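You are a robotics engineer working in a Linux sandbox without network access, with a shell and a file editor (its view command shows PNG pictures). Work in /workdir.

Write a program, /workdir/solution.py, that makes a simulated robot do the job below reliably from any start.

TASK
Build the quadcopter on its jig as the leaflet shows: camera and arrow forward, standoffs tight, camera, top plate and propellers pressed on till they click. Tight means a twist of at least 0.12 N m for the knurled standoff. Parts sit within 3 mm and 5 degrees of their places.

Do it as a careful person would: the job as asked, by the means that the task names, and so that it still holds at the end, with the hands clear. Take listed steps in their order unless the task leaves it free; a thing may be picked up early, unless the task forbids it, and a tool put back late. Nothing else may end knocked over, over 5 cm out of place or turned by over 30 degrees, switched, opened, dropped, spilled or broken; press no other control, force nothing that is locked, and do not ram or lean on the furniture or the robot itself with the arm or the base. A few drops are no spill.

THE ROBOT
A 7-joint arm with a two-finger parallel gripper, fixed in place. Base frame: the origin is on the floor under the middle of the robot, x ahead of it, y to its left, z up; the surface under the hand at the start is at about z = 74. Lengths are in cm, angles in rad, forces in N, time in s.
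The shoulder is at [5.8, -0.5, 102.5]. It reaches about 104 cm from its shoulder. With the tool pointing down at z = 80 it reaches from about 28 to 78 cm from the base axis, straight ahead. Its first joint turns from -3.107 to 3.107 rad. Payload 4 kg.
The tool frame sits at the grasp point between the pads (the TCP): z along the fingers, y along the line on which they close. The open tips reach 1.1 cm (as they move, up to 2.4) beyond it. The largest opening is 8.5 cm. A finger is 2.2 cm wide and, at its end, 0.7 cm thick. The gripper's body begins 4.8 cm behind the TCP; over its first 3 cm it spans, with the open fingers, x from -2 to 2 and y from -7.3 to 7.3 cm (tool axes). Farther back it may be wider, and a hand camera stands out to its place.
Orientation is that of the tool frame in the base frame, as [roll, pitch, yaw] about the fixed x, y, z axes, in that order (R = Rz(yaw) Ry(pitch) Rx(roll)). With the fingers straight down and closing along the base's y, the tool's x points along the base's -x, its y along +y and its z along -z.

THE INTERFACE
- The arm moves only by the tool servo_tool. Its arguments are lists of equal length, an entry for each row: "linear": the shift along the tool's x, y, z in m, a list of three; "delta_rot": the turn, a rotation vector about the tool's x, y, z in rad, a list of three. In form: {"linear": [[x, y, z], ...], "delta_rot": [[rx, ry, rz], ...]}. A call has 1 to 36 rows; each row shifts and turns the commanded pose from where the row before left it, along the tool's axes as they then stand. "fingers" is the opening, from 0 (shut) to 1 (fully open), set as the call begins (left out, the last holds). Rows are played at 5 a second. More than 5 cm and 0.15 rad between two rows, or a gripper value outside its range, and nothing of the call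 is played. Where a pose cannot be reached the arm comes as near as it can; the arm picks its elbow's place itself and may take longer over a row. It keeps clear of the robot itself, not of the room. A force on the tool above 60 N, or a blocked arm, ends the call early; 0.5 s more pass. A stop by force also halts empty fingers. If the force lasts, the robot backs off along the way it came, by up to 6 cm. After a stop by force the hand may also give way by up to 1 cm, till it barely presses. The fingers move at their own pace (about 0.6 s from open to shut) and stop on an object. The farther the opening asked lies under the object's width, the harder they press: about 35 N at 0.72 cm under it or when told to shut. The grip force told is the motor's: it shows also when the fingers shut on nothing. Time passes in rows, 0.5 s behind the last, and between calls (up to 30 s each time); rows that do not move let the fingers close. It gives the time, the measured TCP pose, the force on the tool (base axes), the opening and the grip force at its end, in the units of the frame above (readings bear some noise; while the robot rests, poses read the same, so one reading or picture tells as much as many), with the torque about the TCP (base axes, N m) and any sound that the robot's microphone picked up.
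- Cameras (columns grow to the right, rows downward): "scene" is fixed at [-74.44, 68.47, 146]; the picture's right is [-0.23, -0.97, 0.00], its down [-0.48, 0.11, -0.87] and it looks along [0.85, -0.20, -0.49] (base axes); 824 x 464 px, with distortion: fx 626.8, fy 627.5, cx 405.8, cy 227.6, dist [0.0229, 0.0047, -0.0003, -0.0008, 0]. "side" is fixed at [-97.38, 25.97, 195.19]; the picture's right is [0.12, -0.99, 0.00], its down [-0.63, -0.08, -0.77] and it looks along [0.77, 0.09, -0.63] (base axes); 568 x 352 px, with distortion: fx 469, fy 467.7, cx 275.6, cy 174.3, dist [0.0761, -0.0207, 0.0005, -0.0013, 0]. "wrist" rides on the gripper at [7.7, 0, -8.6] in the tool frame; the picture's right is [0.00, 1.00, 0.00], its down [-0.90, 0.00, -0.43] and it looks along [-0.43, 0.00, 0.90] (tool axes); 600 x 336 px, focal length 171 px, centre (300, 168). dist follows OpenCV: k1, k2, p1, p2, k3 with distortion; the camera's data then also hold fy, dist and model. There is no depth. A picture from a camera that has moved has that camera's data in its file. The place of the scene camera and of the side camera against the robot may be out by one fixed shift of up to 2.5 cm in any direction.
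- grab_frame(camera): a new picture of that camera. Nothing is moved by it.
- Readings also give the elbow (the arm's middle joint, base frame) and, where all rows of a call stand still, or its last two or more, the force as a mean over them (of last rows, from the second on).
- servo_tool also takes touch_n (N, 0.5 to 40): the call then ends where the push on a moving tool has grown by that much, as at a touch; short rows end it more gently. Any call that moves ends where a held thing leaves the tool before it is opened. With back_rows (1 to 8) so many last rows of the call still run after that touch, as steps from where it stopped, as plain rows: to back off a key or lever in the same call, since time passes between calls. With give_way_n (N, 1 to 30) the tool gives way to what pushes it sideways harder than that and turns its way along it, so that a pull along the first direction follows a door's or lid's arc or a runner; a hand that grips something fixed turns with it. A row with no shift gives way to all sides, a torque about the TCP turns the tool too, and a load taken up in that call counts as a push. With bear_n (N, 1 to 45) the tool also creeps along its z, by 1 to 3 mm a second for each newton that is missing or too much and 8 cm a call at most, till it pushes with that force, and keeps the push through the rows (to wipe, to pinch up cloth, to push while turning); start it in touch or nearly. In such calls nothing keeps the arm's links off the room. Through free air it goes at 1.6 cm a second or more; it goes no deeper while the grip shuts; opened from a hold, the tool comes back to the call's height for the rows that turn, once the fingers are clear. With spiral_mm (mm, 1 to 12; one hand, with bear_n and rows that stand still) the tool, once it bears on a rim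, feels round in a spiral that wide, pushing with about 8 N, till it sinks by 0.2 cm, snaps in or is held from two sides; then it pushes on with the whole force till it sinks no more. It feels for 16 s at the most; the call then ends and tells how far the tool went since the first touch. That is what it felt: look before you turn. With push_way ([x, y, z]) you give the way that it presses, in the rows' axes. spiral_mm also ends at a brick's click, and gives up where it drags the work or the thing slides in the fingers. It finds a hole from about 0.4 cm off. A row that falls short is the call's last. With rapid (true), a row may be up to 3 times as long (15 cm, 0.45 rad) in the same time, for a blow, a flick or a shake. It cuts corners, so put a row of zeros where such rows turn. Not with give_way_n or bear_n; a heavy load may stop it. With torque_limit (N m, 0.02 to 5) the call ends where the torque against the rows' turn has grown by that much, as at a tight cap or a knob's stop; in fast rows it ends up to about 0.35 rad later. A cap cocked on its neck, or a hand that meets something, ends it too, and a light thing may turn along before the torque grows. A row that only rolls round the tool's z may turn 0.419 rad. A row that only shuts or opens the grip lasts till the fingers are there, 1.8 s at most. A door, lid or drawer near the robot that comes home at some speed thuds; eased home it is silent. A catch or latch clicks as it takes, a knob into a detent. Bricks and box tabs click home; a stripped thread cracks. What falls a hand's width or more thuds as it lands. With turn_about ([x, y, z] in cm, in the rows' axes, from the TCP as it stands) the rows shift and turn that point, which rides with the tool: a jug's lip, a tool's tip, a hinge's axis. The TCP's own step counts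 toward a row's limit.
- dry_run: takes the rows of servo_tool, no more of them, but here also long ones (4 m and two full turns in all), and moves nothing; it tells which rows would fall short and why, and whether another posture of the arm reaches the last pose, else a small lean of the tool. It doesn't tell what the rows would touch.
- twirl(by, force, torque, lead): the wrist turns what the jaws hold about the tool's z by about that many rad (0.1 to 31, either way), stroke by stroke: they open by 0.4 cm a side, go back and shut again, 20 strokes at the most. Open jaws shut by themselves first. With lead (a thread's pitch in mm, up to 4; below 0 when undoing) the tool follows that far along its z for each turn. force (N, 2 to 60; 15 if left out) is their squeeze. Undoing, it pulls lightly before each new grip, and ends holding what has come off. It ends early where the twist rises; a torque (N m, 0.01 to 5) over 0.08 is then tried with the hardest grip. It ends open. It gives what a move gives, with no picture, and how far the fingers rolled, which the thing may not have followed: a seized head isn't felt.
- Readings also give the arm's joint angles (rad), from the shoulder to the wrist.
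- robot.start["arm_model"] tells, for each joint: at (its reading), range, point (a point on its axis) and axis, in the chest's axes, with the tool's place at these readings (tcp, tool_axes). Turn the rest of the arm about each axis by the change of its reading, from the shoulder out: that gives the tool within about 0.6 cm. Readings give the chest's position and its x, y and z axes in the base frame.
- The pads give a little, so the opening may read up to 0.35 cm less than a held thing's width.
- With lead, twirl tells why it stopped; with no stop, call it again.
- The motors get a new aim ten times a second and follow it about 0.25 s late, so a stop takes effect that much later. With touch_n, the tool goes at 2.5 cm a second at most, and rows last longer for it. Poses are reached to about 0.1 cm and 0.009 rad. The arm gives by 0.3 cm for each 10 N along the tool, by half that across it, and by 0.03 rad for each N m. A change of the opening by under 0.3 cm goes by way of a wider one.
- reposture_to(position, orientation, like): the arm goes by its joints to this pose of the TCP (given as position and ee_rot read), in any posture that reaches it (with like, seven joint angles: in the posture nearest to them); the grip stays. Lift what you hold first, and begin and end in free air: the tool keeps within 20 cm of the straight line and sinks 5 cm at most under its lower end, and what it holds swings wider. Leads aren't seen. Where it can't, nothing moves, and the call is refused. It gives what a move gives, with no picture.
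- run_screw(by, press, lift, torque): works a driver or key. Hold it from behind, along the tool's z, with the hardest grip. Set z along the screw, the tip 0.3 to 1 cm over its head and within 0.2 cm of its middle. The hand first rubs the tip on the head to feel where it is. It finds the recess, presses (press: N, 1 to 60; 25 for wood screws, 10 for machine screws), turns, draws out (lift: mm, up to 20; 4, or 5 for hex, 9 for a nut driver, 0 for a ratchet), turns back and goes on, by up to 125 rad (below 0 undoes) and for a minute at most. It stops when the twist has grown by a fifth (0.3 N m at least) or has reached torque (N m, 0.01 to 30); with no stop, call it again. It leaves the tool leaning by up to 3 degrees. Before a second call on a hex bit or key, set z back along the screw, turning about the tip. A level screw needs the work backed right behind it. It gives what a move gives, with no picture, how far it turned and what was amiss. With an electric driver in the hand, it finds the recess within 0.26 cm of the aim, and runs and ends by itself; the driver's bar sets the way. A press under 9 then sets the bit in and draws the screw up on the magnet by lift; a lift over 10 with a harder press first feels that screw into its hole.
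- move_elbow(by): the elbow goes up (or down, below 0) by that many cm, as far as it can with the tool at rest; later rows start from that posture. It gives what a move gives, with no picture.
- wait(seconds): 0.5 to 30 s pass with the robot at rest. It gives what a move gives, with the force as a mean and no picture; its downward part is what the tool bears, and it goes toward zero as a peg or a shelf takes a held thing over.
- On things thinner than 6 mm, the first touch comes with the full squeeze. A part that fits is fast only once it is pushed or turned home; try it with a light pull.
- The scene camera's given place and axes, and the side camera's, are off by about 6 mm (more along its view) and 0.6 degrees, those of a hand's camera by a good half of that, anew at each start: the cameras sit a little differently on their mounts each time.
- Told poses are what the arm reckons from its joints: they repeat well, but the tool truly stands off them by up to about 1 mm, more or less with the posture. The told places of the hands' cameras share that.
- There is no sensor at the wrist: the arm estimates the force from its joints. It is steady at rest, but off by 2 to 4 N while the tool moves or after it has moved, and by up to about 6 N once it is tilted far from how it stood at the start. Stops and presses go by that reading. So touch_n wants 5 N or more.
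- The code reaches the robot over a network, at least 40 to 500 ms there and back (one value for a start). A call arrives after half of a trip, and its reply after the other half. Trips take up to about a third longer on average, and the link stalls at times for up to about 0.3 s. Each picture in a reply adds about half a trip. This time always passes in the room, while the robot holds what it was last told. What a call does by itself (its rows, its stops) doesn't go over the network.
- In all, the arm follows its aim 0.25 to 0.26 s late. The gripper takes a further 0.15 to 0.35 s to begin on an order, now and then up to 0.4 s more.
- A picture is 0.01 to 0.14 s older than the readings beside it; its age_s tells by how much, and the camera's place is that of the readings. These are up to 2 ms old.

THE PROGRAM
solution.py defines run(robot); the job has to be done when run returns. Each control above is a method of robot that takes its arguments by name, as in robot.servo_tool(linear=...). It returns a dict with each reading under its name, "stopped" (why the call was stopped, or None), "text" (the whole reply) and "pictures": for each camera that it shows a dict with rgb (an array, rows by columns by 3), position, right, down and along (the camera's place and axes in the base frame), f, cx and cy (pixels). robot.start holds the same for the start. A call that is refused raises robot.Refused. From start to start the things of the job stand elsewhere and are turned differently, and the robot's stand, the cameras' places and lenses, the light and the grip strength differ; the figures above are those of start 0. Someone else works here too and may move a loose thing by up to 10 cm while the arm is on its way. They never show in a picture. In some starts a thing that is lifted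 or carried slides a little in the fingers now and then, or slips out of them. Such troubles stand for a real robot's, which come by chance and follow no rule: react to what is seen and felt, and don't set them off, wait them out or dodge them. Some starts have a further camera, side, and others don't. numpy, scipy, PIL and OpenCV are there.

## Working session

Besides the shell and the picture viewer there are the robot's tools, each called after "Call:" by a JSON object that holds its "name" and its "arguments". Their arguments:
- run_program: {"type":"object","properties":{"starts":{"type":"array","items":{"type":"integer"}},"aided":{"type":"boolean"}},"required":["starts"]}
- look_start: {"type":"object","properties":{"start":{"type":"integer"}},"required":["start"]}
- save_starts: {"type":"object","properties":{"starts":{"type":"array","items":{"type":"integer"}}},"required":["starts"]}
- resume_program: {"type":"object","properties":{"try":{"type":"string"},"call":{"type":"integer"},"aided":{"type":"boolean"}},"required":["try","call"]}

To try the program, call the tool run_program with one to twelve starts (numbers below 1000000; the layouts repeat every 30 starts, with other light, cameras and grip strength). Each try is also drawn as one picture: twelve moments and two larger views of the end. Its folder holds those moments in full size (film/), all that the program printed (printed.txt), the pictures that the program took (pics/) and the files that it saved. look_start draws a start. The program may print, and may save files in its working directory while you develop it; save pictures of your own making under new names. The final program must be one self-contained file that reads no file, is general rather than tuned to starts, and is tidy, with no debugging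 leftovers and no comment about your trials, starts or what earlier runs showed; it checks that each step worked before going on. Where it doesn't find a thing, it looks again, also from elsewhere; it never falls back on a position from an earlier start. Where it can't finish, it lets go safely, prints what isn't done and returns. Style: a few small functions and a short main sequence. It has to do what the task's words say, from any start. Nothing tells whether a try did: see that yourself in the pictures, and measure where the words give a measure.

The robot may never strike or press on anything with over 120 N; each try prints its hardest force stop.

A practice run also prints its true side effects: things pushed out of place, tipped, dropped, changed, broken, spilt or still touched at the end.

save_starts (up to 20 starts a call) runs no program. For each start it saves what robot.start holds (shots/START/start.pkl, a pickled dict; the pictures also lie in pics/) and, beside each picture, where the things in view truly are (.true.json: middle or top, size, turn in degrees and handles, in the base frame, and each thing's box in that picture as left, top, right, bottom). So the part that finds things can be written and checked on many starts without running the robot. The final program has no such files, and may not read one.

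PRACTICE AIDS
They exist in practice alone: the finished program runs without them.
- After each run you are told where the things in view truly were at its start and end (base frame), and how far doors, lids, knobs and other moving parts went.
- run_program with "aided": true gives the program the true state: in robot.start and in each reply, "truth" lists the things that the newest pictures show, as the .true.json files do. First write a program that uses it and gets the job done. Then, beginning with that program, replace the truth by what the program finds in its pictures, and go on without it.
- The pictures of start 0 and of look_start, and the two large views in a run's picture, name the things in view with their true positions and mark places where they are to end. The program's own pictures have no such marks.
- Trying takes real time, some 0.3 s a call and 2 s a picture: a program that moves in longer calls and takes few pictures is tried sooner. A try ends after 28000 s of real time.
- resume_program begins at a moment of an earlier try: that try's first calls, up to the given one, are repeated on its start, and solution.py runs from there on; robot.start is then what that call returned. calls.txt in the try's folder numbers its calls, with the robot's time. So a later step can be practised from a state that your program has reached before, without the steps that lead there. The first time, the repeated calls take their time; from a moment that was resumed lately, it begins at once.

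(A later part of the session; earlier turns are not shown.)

Call:
{"name": "run_program", "arguments": {"starts": [2,6,7,8,9,11,12,13,15,17], "aided": true}}

```text
start 2: the program ran to its end; ended at 953 s after 481 calls; force stops 0; side effects: none; picture: runs/022_start2/film.png
truly, at the start (base frame, cm): studded bottom plate middle [81.8, 23.1, 76.8], turned 151.0 degrees; red motor arm middle [9.7, 73.3, 75.9], turned 162.0 degrees; blue motor arm middle [50.6, 53.0, 76.2], turned -38.0 degrees; red motor arm middle [27.4, 77.5, 76.7], turned 137.0 degrees; blue motor arm middle [47.0, 42.3, 76.2], turned -29.0 degrees; clamp plate middle [52.8, 18.2, 76.3], turned 169.0 degrees; blue speed controller board middle [54.5, 28.5, 75.6], turned -45.0 degrees; green flight controller board middle [59.6, 22.8, 75.6], turned -45.0 degrees; knurled standoff middle [6.8, 61.6, 75.6], turned 50.0 degrees; knurled standoff middle [34.1, 68.8, 76.1], turned 65.0 degrees; knurled standoff middle [41.7, 52.4, 76.2], turned 125.0 degrees; knurled standoff middle [27.8, 52.0, 75.6], turned -83.0 degrees; orange nose camera middle [60.9, 29.9, 75.1], turned -51.0 degrees; antenna top plate middle [75.1, 12.9, 74.9], turned -18.0 degrees; red propeller middle [13.2, 56.8, 74.9], turned -118.0 degrees; blue propeller middle [42.7, 27.7, 75.3], turned 11.0 degrees
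truly, at the end (base frame, cm): studded bottom plate middle [81.8, 23.1, 76.8], turned 151.0 degrees; red motor arm middle [9.7, 73.3, 75.9], turned 162.0 degrees; blue motor arm middle [50.6, 53.0, 76.2], turned -38.0 degrees; red motor arm middle [27.4, 77.5, 76.7], turned 137.0 degrees; blue motor arm middle [69.6, 4.2, 74.6], turned -29.0 degrees; clamp plate middle [52.8, 18.2, 76.3], turned 169.0 degrees; blue speed controller board middle [59.4, 33.3, 74.4], turned -145.0 degrees; green flight controller board middle [59.6, 22.8, 75.6], turned -45.0 degrees; knurled standoff middle [12.6, 56.5, 75.6], turned 22.0 degrees; knurled standoff middle [34.1, 68.8, 76.1], turned 65.0 degrees; knurled standoff middle [41.7, 52.4, 76.2], turned 125.0 degrees; knurled standoff middle [27.8, 52.0, 75.6], turned -83.0 degrees; orange nose camera middle [61.1, 29.6, 75.1], turned -68.0 degrees; antenna top plate middle [75.1, 12.9, 74.9], turned -18.0 degrees; red propeller middle [6.1, 60.1, 74.8], turned -161.0 degrees; blue propeller middle [42.7, 27.7, 75.3], turned 11.0 degrees
red propeller o93 o131 r131 r90 r0
blue arm o0 o95 o96 o95 r144 ! r0
speed controller o0 o180 r180 r0
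red propeller o0 o0 o0 o90 r131 r87 r0
built 0 t 949 cpu 98

start 6: the program ran to its end; ended at 573 s after 350 calls; force stops 0; side effects: none; picture: runs/022_start6/film.png
truly, at the start (base frame, cm): studded bottom plate middle [83.9, 6.4, 76.4], turned 121.0 degrees; red motor arm middle [45.1, 35.2, 76.2], turned -84.0 degrees; blue motor arm middle [58.4, 41.6, 76.2], turned 84.0 degrees; red motor arm middle [32.9, 55.3, 76.1], turned -145.0 degrees; blue motor arm middle [38.4, 66.4, 76.9], turned -64.0 degrees; clamp plate middle [70.1, -6.6, 76.2], turned 2.0 degrees; blue speed controller board middle [57.3, 17.3, 75.6], turned -42.0 degrees; green flight controller board middle [62.6, 12.2, 75.6], turned -47.0 degrees; knurled standoff middle [23.5, 77.0, 75.6], turned 160.0 degrees; knurled standoff middle [9.8, 54.0, 75.6], turned 91.0 degrees; knurled standoff middle [48.5, 59.5, 75.6], turned 33.0 degrees; knurled standoff middle [29.4, 36.4, 75.6], turned -56.0 degrees; orange nose camera middle [57.5, 4.7, 75.1], turned -71.0 degrees; antenna top plate middle [74.1, -8.6, 74.9], turned -86.0 degrees; red propeller middle [22.2, 46.7, 75.2], turned 163.0 degrees; blue propeller middle [46.7, 10.9, 74.8], turned 129.0 degrees
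truly, at the end (base frame, cm): studded bottom plate middle [83.9, 6.4, 76.4], turned 121.0 degrees; red motor arm middle [45.1, 35.2, 76.2], turned -84.0 degrees; blue motor arm middle [6.0, 65.5, 75.6], turned 101.0 degrees; red motor arm middle [32.9, 55.3, 76.1], turned -145.0 degrees; blue motor arm middle [38.4, 66.4, 76.9], turned -64.0 degrees; clamp plate middle [70.1, -6.6, 76.2], turned 2.0 degrees; blue speed controller board middle [68.0, 17.3, 74.4], turned -167.0 degrees; green flight controller board middle [62.6, 12.2, 75.6], turned -47.0 degrees; knurled standoff middle [23.5, 77.0, 75.6], turned 160.0 degrees; knurled standoff middle [9.8, 54.0, 75.6], turned 91.0 degrees; knurled standoff middle [48.5, 59.5, 75.6], turned 33.0 degrees; knurled standoff middle [29.4, 36.4, 75.6], turned -56.0 degrees; orange nose camera middle [57.5, 4.7, 75.1], turned -71.0 degrees; antenna top plate middle [74.1, -8.6, 74.9], turned -86.0 degrees; red propeller middle [22.2, 46.7, 75.2], turned 163.0 degrees; blue propeller middle [46.7, 10.9, 74.8], turned 129.0 degrees
red propeller o18 o180 r180 r90 r0
blue arm o0 o96 o144 r145 r0
speed controller o0 o180 r180 r0
blue propeller o10 o133 r134 r90 r0
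built 0 t 571 cpu 79

start 7: the program ran to its end; ended at 1104 s after 578 calls; force stops 1, the hardest at 60 N; side effects: none; picture: runs/022_start7/film.png
truly, at the start (base frame, cm): studded bottom plate middle [46.9, 32.6, 77.7], turned -170.0 degrees; red motor arm middle [27.7, 65.4, 77.3], turned -41.0 degrees; blue motor arm middle [14.8, 83.9, 75.6], turned -140.0 degrees; red motor arm middle [22.3, 59.9, 77.3], turned -52.0 degrees; blue motor arm middle [29.7, 70.9, 77.1], turned 136.0 degrees; clamp plate middle [49.8, 50.1, 75.7], turned -47.0 degrees; blue speed controller board middle [46.7, 27.8, 75.8], turned -44.0 degrees; green flight controller board middle [60.0, 23.6, 74.4], turned -57.0 degrees; knurled standoff middle [15.9, 38.2, 75.6], turned -6.0 degrees; knurled standoff middle [31.3, 78.2, 75.6], turned -49.0 degrees; knurled standoff middle [1.4, 61.5, 75.6], turned -154.0 degrees; knurled standoff middle [36.2, 75.8, 75.6], turned -96.0 degrees; orange nose camera middle [53.5, 14.4, 75.1], turned -128.0 degrees; antenna top plate middle [63.8, 5.1, 74.9], turned 10.0 degrees; red propeller middle [9.2, 59.7, 74.8], turned -39.0 degrees; blue propeller middle [32.7, 50.3, 75.4], turned 40.0 degrees
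truly, at the end (base frame, cm): studded bottom plate middle [52.9, 33.1, 76.4], turned 126.0 degrees; red motor arm middle [27.7, 65.4, 77.3], turned -41.0 degrees; blue motor arm middle [14.8, 83.9, 75.6], turned -140.0 degrees; red motor arm middle [22.3, 59.9, 77.3], turned -52.0 degrees; blue motor arm middle [66.8, -4.2, 75.6], turned 170.0 degrees; clamp plate middle [49.8, 50.1, 75.7], turned -47.0 degrees; blue speed controller board middle [51.6, 7.3, 74.4], turned 156.0 degrees; green flight controller board middle [60.0, 23.6, 74.4], turned -57.0 degrees; knurled standoff middle [15.9, 38.2, 75.6], turned -6.0 degrees; knurled standoff middle [31.3, 78.2, 75.6], turned -49.0 degrees; knurled standoff middle [1.4, 61.5, 75.6], turned -154.0 degrees; knurled standoff middle [36.2, 75.8, 75.6], turned -96.0 degrees; orange nose camera middle [53.5, 14.4, 75.1], turned -127.0 degrees; antenna top plate middle [63.6, 5.5, 74.9], turned 10.0 degrees; red propeller middle [9.2, 59.7, 74.8], turned -39.0 degrees; blue propeller middle [-5.4, 64.2, 74.8], turned -54.0 degrees
red propeller o0 o0 o4 o0 r180 r180 r180 r180 r94 r0
blue arm o0 o90 o0 o95 r96 r0
speed controller o8 o7 o11 o0 r180 r0
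blue propeller o0 o180 r180 r91 r0
built 0 t 1101 cpu 122

start 8: the program ran to its end; ended at 725 s after 462 calls; force stops 0; side effects: none; picture: runs/022_start8/film.png
truly, at the start (base frame, cm): studded bottom plate middle [52.8, -11.6, 76.7], turned 5.0 degrees; red motor arm middle [44.2, 8.5, 76.2], turned -141.0 degrees; blue motor arm middle [44.2, 27.0, 77.2], turned 105.0 degrees; red motor arm middle [57.5, 52.6, 75.6], turned 28.0 degrees; blue motor arm middle [66.9, 32.2, 75.8], turned 94.0 degrees; clamp plate middle [43.4, -34.9, 76.6], turned 51.0 degrees; blue speed controller board middle [43.4, -13.1, 75.6], turned -92.0 degrees; green flight controller board middle [43.7, -21.0, 75.6], turned -92.0 degrees; knurled standoff middle [34.9, 38.0, 75.6], turned 176.0 degrees; knurled standoff middle [36.7, 23.8, 75.6], turned -53.0 degrees; knurled standoff middle [43.7, 51.4, 75.6], turned 138.0 degrees; knurled standoff middle [54.1, 30.8, 76.1], turned 147.0 degrees; orange nose camera middle [69.4, -27.7, 75.1], turned 42.0 degrees; antenna top plate middle [41.0, -34.6, 74.9], turned -122.0 degrees; red propeller middle [39.6, 41.8, 74.8], turned -176.0 degrees; blue propeller middle [34.1, 9.9, 75.3], turned -98.0 degrees
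truly, at the end (base frame, cm): studded bottom plate middle [52.8, -11.6, 76.7], turned 5.0 degrees; red motor arm middle [35.2, -46.2, 75.2], turned 97.0 degrees; blue motor arm middle [44.2, 27.0, 77.2], turned 105.0 degrees; red motor arm middle [38.0, 53.5, 75.6], turned 69.0 degrees; blue motor arm middle [66.9, 32.2, 75.8], turned 94.0 degrees; clamp plate middle [43.4, -34.9, 76.6], turned 51.0 degrees; blue speed controller board middle [43.4, -13.1, 75.6], turned -92.0 degrees; green flight controller board middle [51.1, -44.6, 74.4], turned -45.0 degrees; knurled standoff middle [34.9, 38.0, 75.6], turned 176.0 degrees; knurled standoff middle [36.7, 23.8, 75.6], turned -53.0 degrees; knurled standoff middle [43.7, 51.4, 75.6], turned 138.0 degrees; knurled standoff middle [54.1, 30.8, 76.1], turned 147.0 degrees; orange nose camera middle [69.4, -27.7, 75.1], turned 42.0 degrees; antenna top plate middle [41.0, -34.6, 74.9], turned -122.0 degrees; red propeller middle [39.6, 41.8, 74.8], turned -176.0 degrees; blue propeller middle [52.3, -35.3, 74.8], turned -66.0 degrees
red propeller o0 o180 r180 r98 r90 r0
red arm o0 o90 o90 ! o2 r0
flight controller o0 ! o180 r161 r180 r0
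blue propeller o0 o90 ! o90 o90 r90 r0
built 0 t 723 cpu 95

start 9: the program ran to its end; ended at 1479 s after 1734 calls; force stops 0; side effects: none; picture: runs/022_start9/film.png
truly, at the start (base frame, cm): studded bottom plate middle [63.0, 16.2, 76.7], turned 72.0 degrees; red motor arm middle [25.3, 72.8, 75.6], turned 113.0 degrees; blue motor arm middle [53.2, 37.6, 76.2], turned 151.0 degrees; red motor arm middle [26.8, 54.2, 76.9], turned -76.0 degrees; blue motor arm middle [34.8, 59.3, 77.1], turned -35.0 degrees; clamp plate middle [84.8, 12.8, 75.4], turned -74.0 degrees; blue speed controller board middle [54.3, 14.0, 75.6], turned -41.0 degrees; green flight controller board middle [59.8, 8.7, 75.6], turned -41.0 degrees; knurled standoff middle [15.6, 72.6, 75.6], turned -159.0 degrees; knurled standoff middle [26.8, 32.7, 75.6], turned -53.0 degrees; knurled standoff middle [40.7, 69.2, 75.6], turned 33.0 degrees; knurled standoff middle [29.3, 42.0, 75.6], turned 21.0 degrees; orange nose camera middle [64.6, -6.6, 75.1], turned -53.0 degrees; antenna top plate middle [71.9, 2.4, 74.9], turned 59.0 degrees; red propeller middle [6.4, 58.8, 74.8], turned 36.0 degrees; blue propeller middle [36.8, 17.2, 75.4], turned -33.0 degrees
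truly, at the end (base frame, cm): studded bottom plate middle [63.0, 16.2, 76.7], turned 72.0 degrees; red motor arm middle [25.3, 72.8, 75.6], turned 113.0 degrees; blue motor arm middle [9.4, 47.4, 75.2], turned 117.0 degrees; red motor arm middle [26.8, 54.2, 76.9], turned -76.0 degrees; blue motor arm middle [34.8, 59.3, 77.1], turned -35.0 degrees; clamp plate middle [84.8, 12.8, 75.4], turned -74.0 degrees; blue speed controller board middle [54.3, 14.0, 75.6], turned -41.0 degrees; green flight controller board middle [59.8, 8.7, 75.6], turned -41.0 degrees; knurled standoff middle [15.6, 72.6, 75.6], turned -159.0 degrees; knurled standoff middle [26.8, 32.7, 75.6], turned -53.0 degrees; knurled standoff middle [40.7, 69.2, 75.6], turned 33.0 degrees; knurled standoff middle [29.3, 42.0, 75.6], turned 21.0 degrees; orange nose camera middle [64.6, -6.6, 75.1], turned -53.0 degrees; antenna top plate middle [71.9, 2.4, 74.9], turned 59.0 degrees; red propeller middle [6.4, 58.8, 74.8], turned 36.0 degrees; blue propeller middle [36.8, 17.2, 75.4], turned -33.0 degrees
red propeller o0 o133 r132 r93 r0
blue arm o0 o97 o96 o96 ! ! ! ! ! ! !
speed controller ! ! ! ! ! ! ! ! ! ! !
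red propeller ! ! ! ! ! ! ! ! ! ! !
built 0 t 1479 cpu 57

start 11: the program ran to its end; ended at 1602 s after 890 calls; force stops 0; side effects: none; picture: runs/022_start11/film.png
truly, at the start (base frame, cm): studded bottom plate middle [56.1, 19.5, 78.5], turned 50.0 degrees; red motor arm middle [29.7, 47.3, 75.8], turned -151.0 degrees; blue motor arm middle [22.0, 80.1, 75.6], turned 142.0 degrees; red motor arm middle [7.7, 72.4, 75.6], turned -85.0 degrees; blue motor arm middle [34.9, 64.4, 77.1], turned 135.0 degrees; clamp plate middle [68.0, -3.3, 75.1], turned 28.0 degrees; blue speed controller board middle [54.5, 21.5, 75.6], turned -45.0 degrees; green flight controller board middle [59.6, 15.8, 75.6], turned -45.0 degrees; knurled standoff middle [13.4, 52.7, 75.6], turned -57.0 degrees; knurled standoff middle [29.0, 81.7, 75.6], turned -40.0 degrees; knurled standoff middle [43.3, 57.7, 75.6], turned -28.0 degrees; knurled standoff middle [37.8, 77.6, 75.6], turned 41.0 degrees; orange nose camera middle [67.3, 36.4, 75.1], turned -80.0 degrees; antenna top plate middle [59.0, 5.5, 74.9], turned -137.0 degrees; red propeller middle [39.9, 43.8, 75.4], turned 11.0 degrees; blue propeller middle [57.8, 30.4, 74.9], turned 100.0 degrees
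truly, at the end (base frame, cm): studded bottom plate middle [56.0, 19.5, 78.5], turned 52.0 degrees; red motor arm middle [29.7, 47.3, 75.8], turned -151.0 degrees; blue motor arm middle [22.0, 80.1, 75.6], turned 142.0 degrees; red motor arm middle [7.7, 72.4, 75.6], turned -85.0 degrees; blue motor arm middle [2.8, 59.4, 75.2], turned -45.0 degrees; clamp plate middle [68.0, -3.3, 75.1], turned 28.0 degrees; blue speed controller board middle [54.5, 21.5, 75.6], turned -44.0 degrees; green flight controller board middle [59.6, 15.8, 75.6], turned -45.0 degrees; knurled standoff middle [13.4, 52.7, 75.6], turned -56.0 degrees; knurled standoff middle [29.0, 81.7, 75.6], turned -40.0 degrees; knurled standoff middle [43.3, 57.7, 75.6], turned -28.0 degrees; knurled standoff middle [37.8, 77.6, 75.6], turned 41.0 degrees; orange nose camera middle [67.3, 36.4, 75.1], turned -80.0 degrees; antenna top plate middle [59.0, 5.5, 74.9], turned -137.0 degrees; red propeller middle [61.7, 20.5, 74.8], turned -74.0 degrees; blue propeller middle [69.7, 7.5, 74.8], turned -26.0 degrees
blue propeller o6 o0 o180 r180 r90 r0
blue arm o0 o0 o105 ! o96 r105 ! r0
speed controller o0 r0
red propeller o0 o0 o0 ! o0 r0
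built 0 t 1600 cpu 360

start 12: the program ran to its end; ended at 688 s after 380 calls; force stops 0; side effects: none; picture: runs/022_start12/film.png
truly, at the start (base frame, cm): studded bottom plate middle [61.2, 4.0, 77.5], turned -123.0 degrees; red motor arm middle [33.5, 59.6, 77.0], turned 140.0 degrees; blue motor arm middle [39.7, 40.4, 76.2], turned 67.0 degrees; red motor arm middle [43.4, 27.6, 76.2], turned -140.0 degrees; blue motor arm middle [22.7, 77.1, 75.6], turned -81.0 degrees; clamp plate middle [75.0, 22.8, 76.0], turned -139.0 degrees; blue speed controller board middle [51.0, 17.9, 75.6], turned -45.0 degrees; green flight controller board middle [56.7, 21.1, 74.4], turned -36.0 degrees; knurled standoff middle [23.1, 58.4, 76.1], turned 22.0 degrees; knurled standoff middle [16.8, 30.0, 75.6], turned 112.0 degrees; knurled standoff middle [2.2, 50.3, 75.6], turned 106.0 degrees; knurled standoff middle [34.8, 75.4, 75.6], turned 22.0 degrees; orange nose camera middle [55.1, -2.4, 75.1], turned -106.0 degrees; antenna top plate middle [65.3, 2.2, 74.9], turned 97.0 degrees; red propeller middle [13.4, 40.3, 75.9], turned -45.0 degrees; blue propeller middle [48.9, 6.1, 75.6], turned -144.0 degrees
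truly, at the end (base frame, cm): studded bottom plate middle [61.2, 4.0, 77.5], turned -123.0 degrees; red motor arm middle [33.5, 59.6, 77.0], turned 140.0 degrees; blue motor arm middle [39.7, 40.4, 76.2], turned 67.0 degrees; red motor arm middle [-0.9, 63.5, 75.6], turned 104.0 degrees; blue motor arm middle [22.7, 77.1, 75.6], turned -81.0 degrees; clamp plate middle [75.0, 22.8, 76.0], turned -139.0 degrees; blue speed controller board middle [62.5, 15.5, 74.4], turned -155.0 degrees; green flight controller board middle [56.7, 21.1, 74.4], turned -36.0 degrees; knurled standoff middle [23.1, 58.4, 76.1], turned 22.0 degrees; knurled standoff middle [16.8, 30.0, 75.6], turned 112.0 degrees; knurled standoff middle [2.2, 50.3, 75.6], turned 106.0 degrees; knurled standoff middle [34.8, 75.4, 75.6], turned 22.0 degrees; orange nose camera middle [55.1, -2.4, 75.1], turned -106.0 degrees; antenna top plate middle [65.3, 2.2, 74.9], turned 97.0 degrees; red propeller middle [13.4, 40.3, 75.9], turned -45.0 degrees; blue propeller middle [76.5, 8.5, 74.9], turned -67.0 degrees
blue propeller o0 o180 r180 r89 r0
red arm o0 o90 ! o114 ! o98 r96 r0
speed controller o0 o176 r176 r0
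blue propeller o26 o180 r180 r90 ! r0
built 0 t 686 cpu 84

start 13: the program ran to its end; ended at 752 s after 462 calls; force stops 0; side effects: none; picture: runs/022_start13/film.png
truly, at the start (base frame, cm): studded bottom plate middle [35.9, -31.7, 76.6], turned 109.0 degrees; red motor arm middle [38.6, 25.6, 76.0], turned -96.0 degrees; blue motor arm middle [63.0, 27.0, 76.7], turned 110.0 degrees; red motor arm middle [44.7, 40.8, 76.7], turned 166.0 degrees; blue motor arm middle [47.7, 8.5, 76.2], turned 81.0 degrees; clamp plate middle [41.8, -45.9, 75.1], turned 85.0 degrees; blue speed controller board middle [43.7, -18.4, 75.6], turned -90.0 degrees; green flight controller board middle [43.6, -24.5, 75.5], turned -91.0 degrees; knurled standoff middle [53.5, 16.1, 75.6], turned 167.0 degrees; knurled standoff middle [31.0, 31.9, 75.6], turned 11.0 degrees; knurled standoff middle [72.8, 32.7, 75.6], turned 144.0 degrees; knurled standoff middle [53.4, 6.7, 76.2], turned 114.0 degrees; orange nose camera middle [37.7, -21.5, 75.1], turned 32.0 degrees; antenna top plate middle [43.4, -32.6, 74.9], turned 80.0 degrees; red propeller middle [35.2, 28.3, 74.8], turned -84.0 degrees; blue propeller middle [59.3, -4.2, 75.4], turned -82.0 degrees
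truly, at the end (base frame, cm): studded bottom plate middle [35.9, -31.7, 76.6], turned 109.0 degrees; red motor arm middle [37.5, 53.3, 75.6], turned 63.0 degrees; blue motor arm middle [63.0, 27.0, 76.7], turned 110.0 degrees; red motor arm middle [44.7, 40.8, 76.7], turned 166.0 degrees; blue motor arm middle [47.7, 8.5, 76.2], turned 81.0 degrees; clamp plate middle [41.8, -45.9, 75.1], turned 85.0 degrees; blue speed controller board middle [50.5, -24.4, 74.4], turned 166.0 degrees; green flight controller board middle [43.6, -24.5, 75.5], turned -91.0 degrees; knurled standoff middle [53.5, 16.1, 75.6], turned 167.0 degrees; knurled standoff middle [31.0, 31.9, 75.6], turned 11.0 degrees; knurled standoff middle [72.8, 32.7, 75.6], turned 144.0 degrees; knurled standoff middle [53.4, 6.7, 76.2], turned 114.0 degrees; orange nose camera middle [37.7, -21.5, 75.1], turned 32.0 degrees; antenna top plate middle [43.4, -32.6, 74.9], turned 80.0 degrees; red propeller middle [35.2, 28.3, 74.8], turned -84.0 degrees; blue propeller middle [51.5, -40.0, 74.8], turned -77.0 degrees
blue propeller o0 o180 r180 r133 r90 r0
red arm o4 o96 o145 r145 r0
speed controller o0 o0 o0 o180 r180 r0
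red propeller o0 o0 o180 r180 r90 r90 r0
built 0 t 750 cpu 92

start 15: the program ran to its end; ended at 951 s after 474 calls; force stops 0; side effects: none; picture: runs/022_start15/film.png
truly, at the start (base frame, cm): studded bottom plate middle [67.2, 5.6, 76.4], turned -52.0 degrees; red motor arm middle [20.7, 47.7, 75.6], turned -47.0 degrees; blue motor arm middle [27.6, 58.8, 77.1], turned 144.0 degrees; red motor arm middle [16.9, 73.7, 75.9], turned -174.0 degrees; blue motor arm middle [33.4, 33.6, 76.2], turned 31.0 degrees; clamp plate middle [74.1, 26.5, 75.6], turned 72.0 degrees; blue speed controller board middle [54.5, 21.4, 75.6], turned -45.0 degrees; green flight controller board middle [63.9, 18.4, 74.4], turned -59.0 degrees; knurled standoff middle [27.8, 71.8, 75.6], turned 128.0 degrees; knurled standoff middle [32.8, 49.5, 75.6], turned 64.0 degrees; knurled standoff middle [18.5, 38.1, 75.6], turned -177.0 degrees; knurled standoff middle [38.3, 54.0, 75.6], turned -124.0 degrees; orange nose camera middle [66.4, 36.9, 75.1], turned 156.0 degrees; antenna top plate middle [88.3, 11.1, 74.9], turned 133.0 degrees; red propeller middle [10.0, 50.5, 74.8], turned -38.0 degrees; blue propeller middle [42.5, 18.6, 75.3], turned -98.0 degrees
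truly, at the end (base frame, cm): studded bottom plate middle [67.2, 5.6, 76.4], turned -52.0 degrees; red motor arm middle [1.5, 65.4, 75.6], turned 98.0 degrees; blue motor arm middle [27.7, 58.8, 77.1], turned 143.0 degrees; red motor arm middle [16.9, 73.7, 75.9], turned -174.0 degrees; blue motor arm middle [33.4, 33.6, 76.2], turned 31.0 degrees; clamp plate middle [74.1, 26.5, 75.6], turned 72.0 degrees; blue speed controller board middle [59.6, 27.5, 74.4], turned 31.0 degrees; green flight controller board middle [63.9, 18.4, 74.4], turned -59.0 degrees; knurled standoff middle [27.8, 71.8, 75.6], turned 128.0 degrees; knurled standoff middle [32.8, 49.5, 75.6], turned 64.0 degrees; knurled standoff middle [18.5, 38.1, 75.6], turned -177.0 degrees; knurled standoff middle [38.3, 54.0, 75.6], turned -124.0 degrees; orange nose camera middle [66.4, 36.9, 75.1], turned 156.0 degrees; antenna top plate middle [88.3, 11.1, 74.9], turned 133.0 degrees; red propeller middle [9.8, 52.2, 74.9], turned -62.0 degrees; blue propeller middle [42.5, 18.6, 75.3], turned -98.0 degrees
blue propeller o0 o180 r180 r90 r0
red arm o0 o97 o97 o96 r96 r0
speed controller o0 o180 r176 r0
red propeller o0 ! o0 o180 r180 r180 r180 r180 r180 r180 r111
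built 0 t 950 cpu 96

start 17: the program ran to its end; ended at 1176 s after 637 calls; force stops 0; side effects: none; picture: runs/022_start17/film.png
truly, at the start (base frame, cm): studded bottom plate middle [64.7, 13.0, 77.4], turned 138.0 degrees; red motor arm middle [19.0, 77.9, 75.6], turned 35.0 degrees; blue motor arm middle [27.3, 58.5, 77.1], turned 134.0 degrees; red motor arm middle [39.2, 46.6, 76.2], turned -75.0 degrees; blue motor arm middle [47.0, 51.2, 76.2], turned -49.0 degrees; clamp plate middle [70.4, 29.9, 76.7], turned -47.0 degrees; blue speed controller board middle [54.2, 20.3, 75.6], turned -44.0 degrees; green flight controller board middle [59.9, 15.4, 75.8], turned -39.0 degrees; knurled standoff middle [33.8, 79.3, 75.6], turned -136.0 degrees; knurled standoff middle [11.4, 68.9, 75.6], turned -49.0 degrees; knurled standoff middle [12.1, 54.4, 75.6], turned -19.0 degrees; knurled standoff middle [50.8, 59.8, 75.6], turned -108.0 degrees; orange nose camera middle [55.7, 2.4, 75.1], turned -111.0 degrees; antenna top plate middle [68.1, 0.6, 74.9], turned 41.0 degrees; red propeller middle [27.1, 43.1, 74.9], turned 134.0 degrees; blue propeller middle [52.5, 33.4, 75.4], turned -110.0 degrees
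truly, at the end (base frame, cm): studded bottom plate middle [64.7, 13.0, 77.4], turned 138.0 degrees; red motor arm middle [19.0, 77.9, 75.6], turned 35.0 degrees; blue motor arm middle [27.3, 58.5, 77.1], turned 134.0 degrees; red motor arm middle [39.2, 46.6, 76.2], turned -75.0 degrees; blue motor arm middle [65.7, -12.4, 75.6], turned -26.0 degrees; clamp plate middle [70.4, 29.9, 76.7], turned -47.0 degrees; blue speed controller board middle [59.3, 23.3, 74.4], turned -11.0 degrees; green flight controller board middle [59.9, 15.4, 75.8], turned -39.0 degrees; knurled standoff middle [33.8, 79.3, 75.6], turned -136.0 degrees; knurled standoff middle [11.4, 68.9, 75.6], turned -49.0 degrees; knurled standoff middle [12.1, 54.4, 75.6], turned -19.0 degrees; knurled standoff middle [50.8, 59.8, 75.6], turned -108.0 degrees; orange nose camera middle [55.7, 2.4, 75.1], turned -111.0 degrees; antenna top plate middle [68.1, 0.6, 74.9], turned 41.0 degrees; red propeller middle [28.9, 45.7, 74.8], turned -149.0 degrees; blue propeller middle [3.2, 64.0, 74.8], turned 124.0 degrees
blue propeller o0 o132 r132 r89 r0
blue arm o0 o0 o97 o144 r144 r0
speed controller o0 o180 r180 r178 r0
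red propeller o0 ! o2 o0 r180 r138 r133 r180 r180 r143 r90
built 0 t 1175 cpu 109
```

```bash
cd /workdir/dev && cp -r /workdir/dev/s*.py /tmp/ 2>/dev/null; mkdir -p bak22 && cp s[0-9]_*.py x_*.py bak22/; ls; wc -l s[0-9]_*.py
```

```text
ba.py
bak14
bak17
bak21
bak22
callno.py
dims.pkl
dims.py
drops.py
e.py
e1.py
e2.py
e3.py
e4.py
e5.py
ed.py
ev.py
he22.npy
lib.py
mk.sh
pm.py
s0_dev.py
s1_shapes.py
s2_parts.py
s3_sight.py
s4_hand.py
s5_find.py
s6_search.py
s7_plan.py
s8_act.py
s9_main.py
sm.py
t.py
t1.py
tcase.py
tdet.py
tex.py
tfake.py
th.py
th2.py
tplan.py
tsv.py
tv.py
tv2.py
u.py
x2.py
x_base.py
x_drop.py
x_gym.py
x_handles.py
x_post.py
x_probe.py
x_reach.py
x_res.py
    41 s0_dev.py
   181 s1_shapes.py
   235 s2_parts.py
   246 s3_sight.py
   102 s4_hand.py
   101 s5_find.py
   225 s6_search.py
   336 s7_plan.py
   450 s8_act.py
    98 s9_main.py
  2015 total
```

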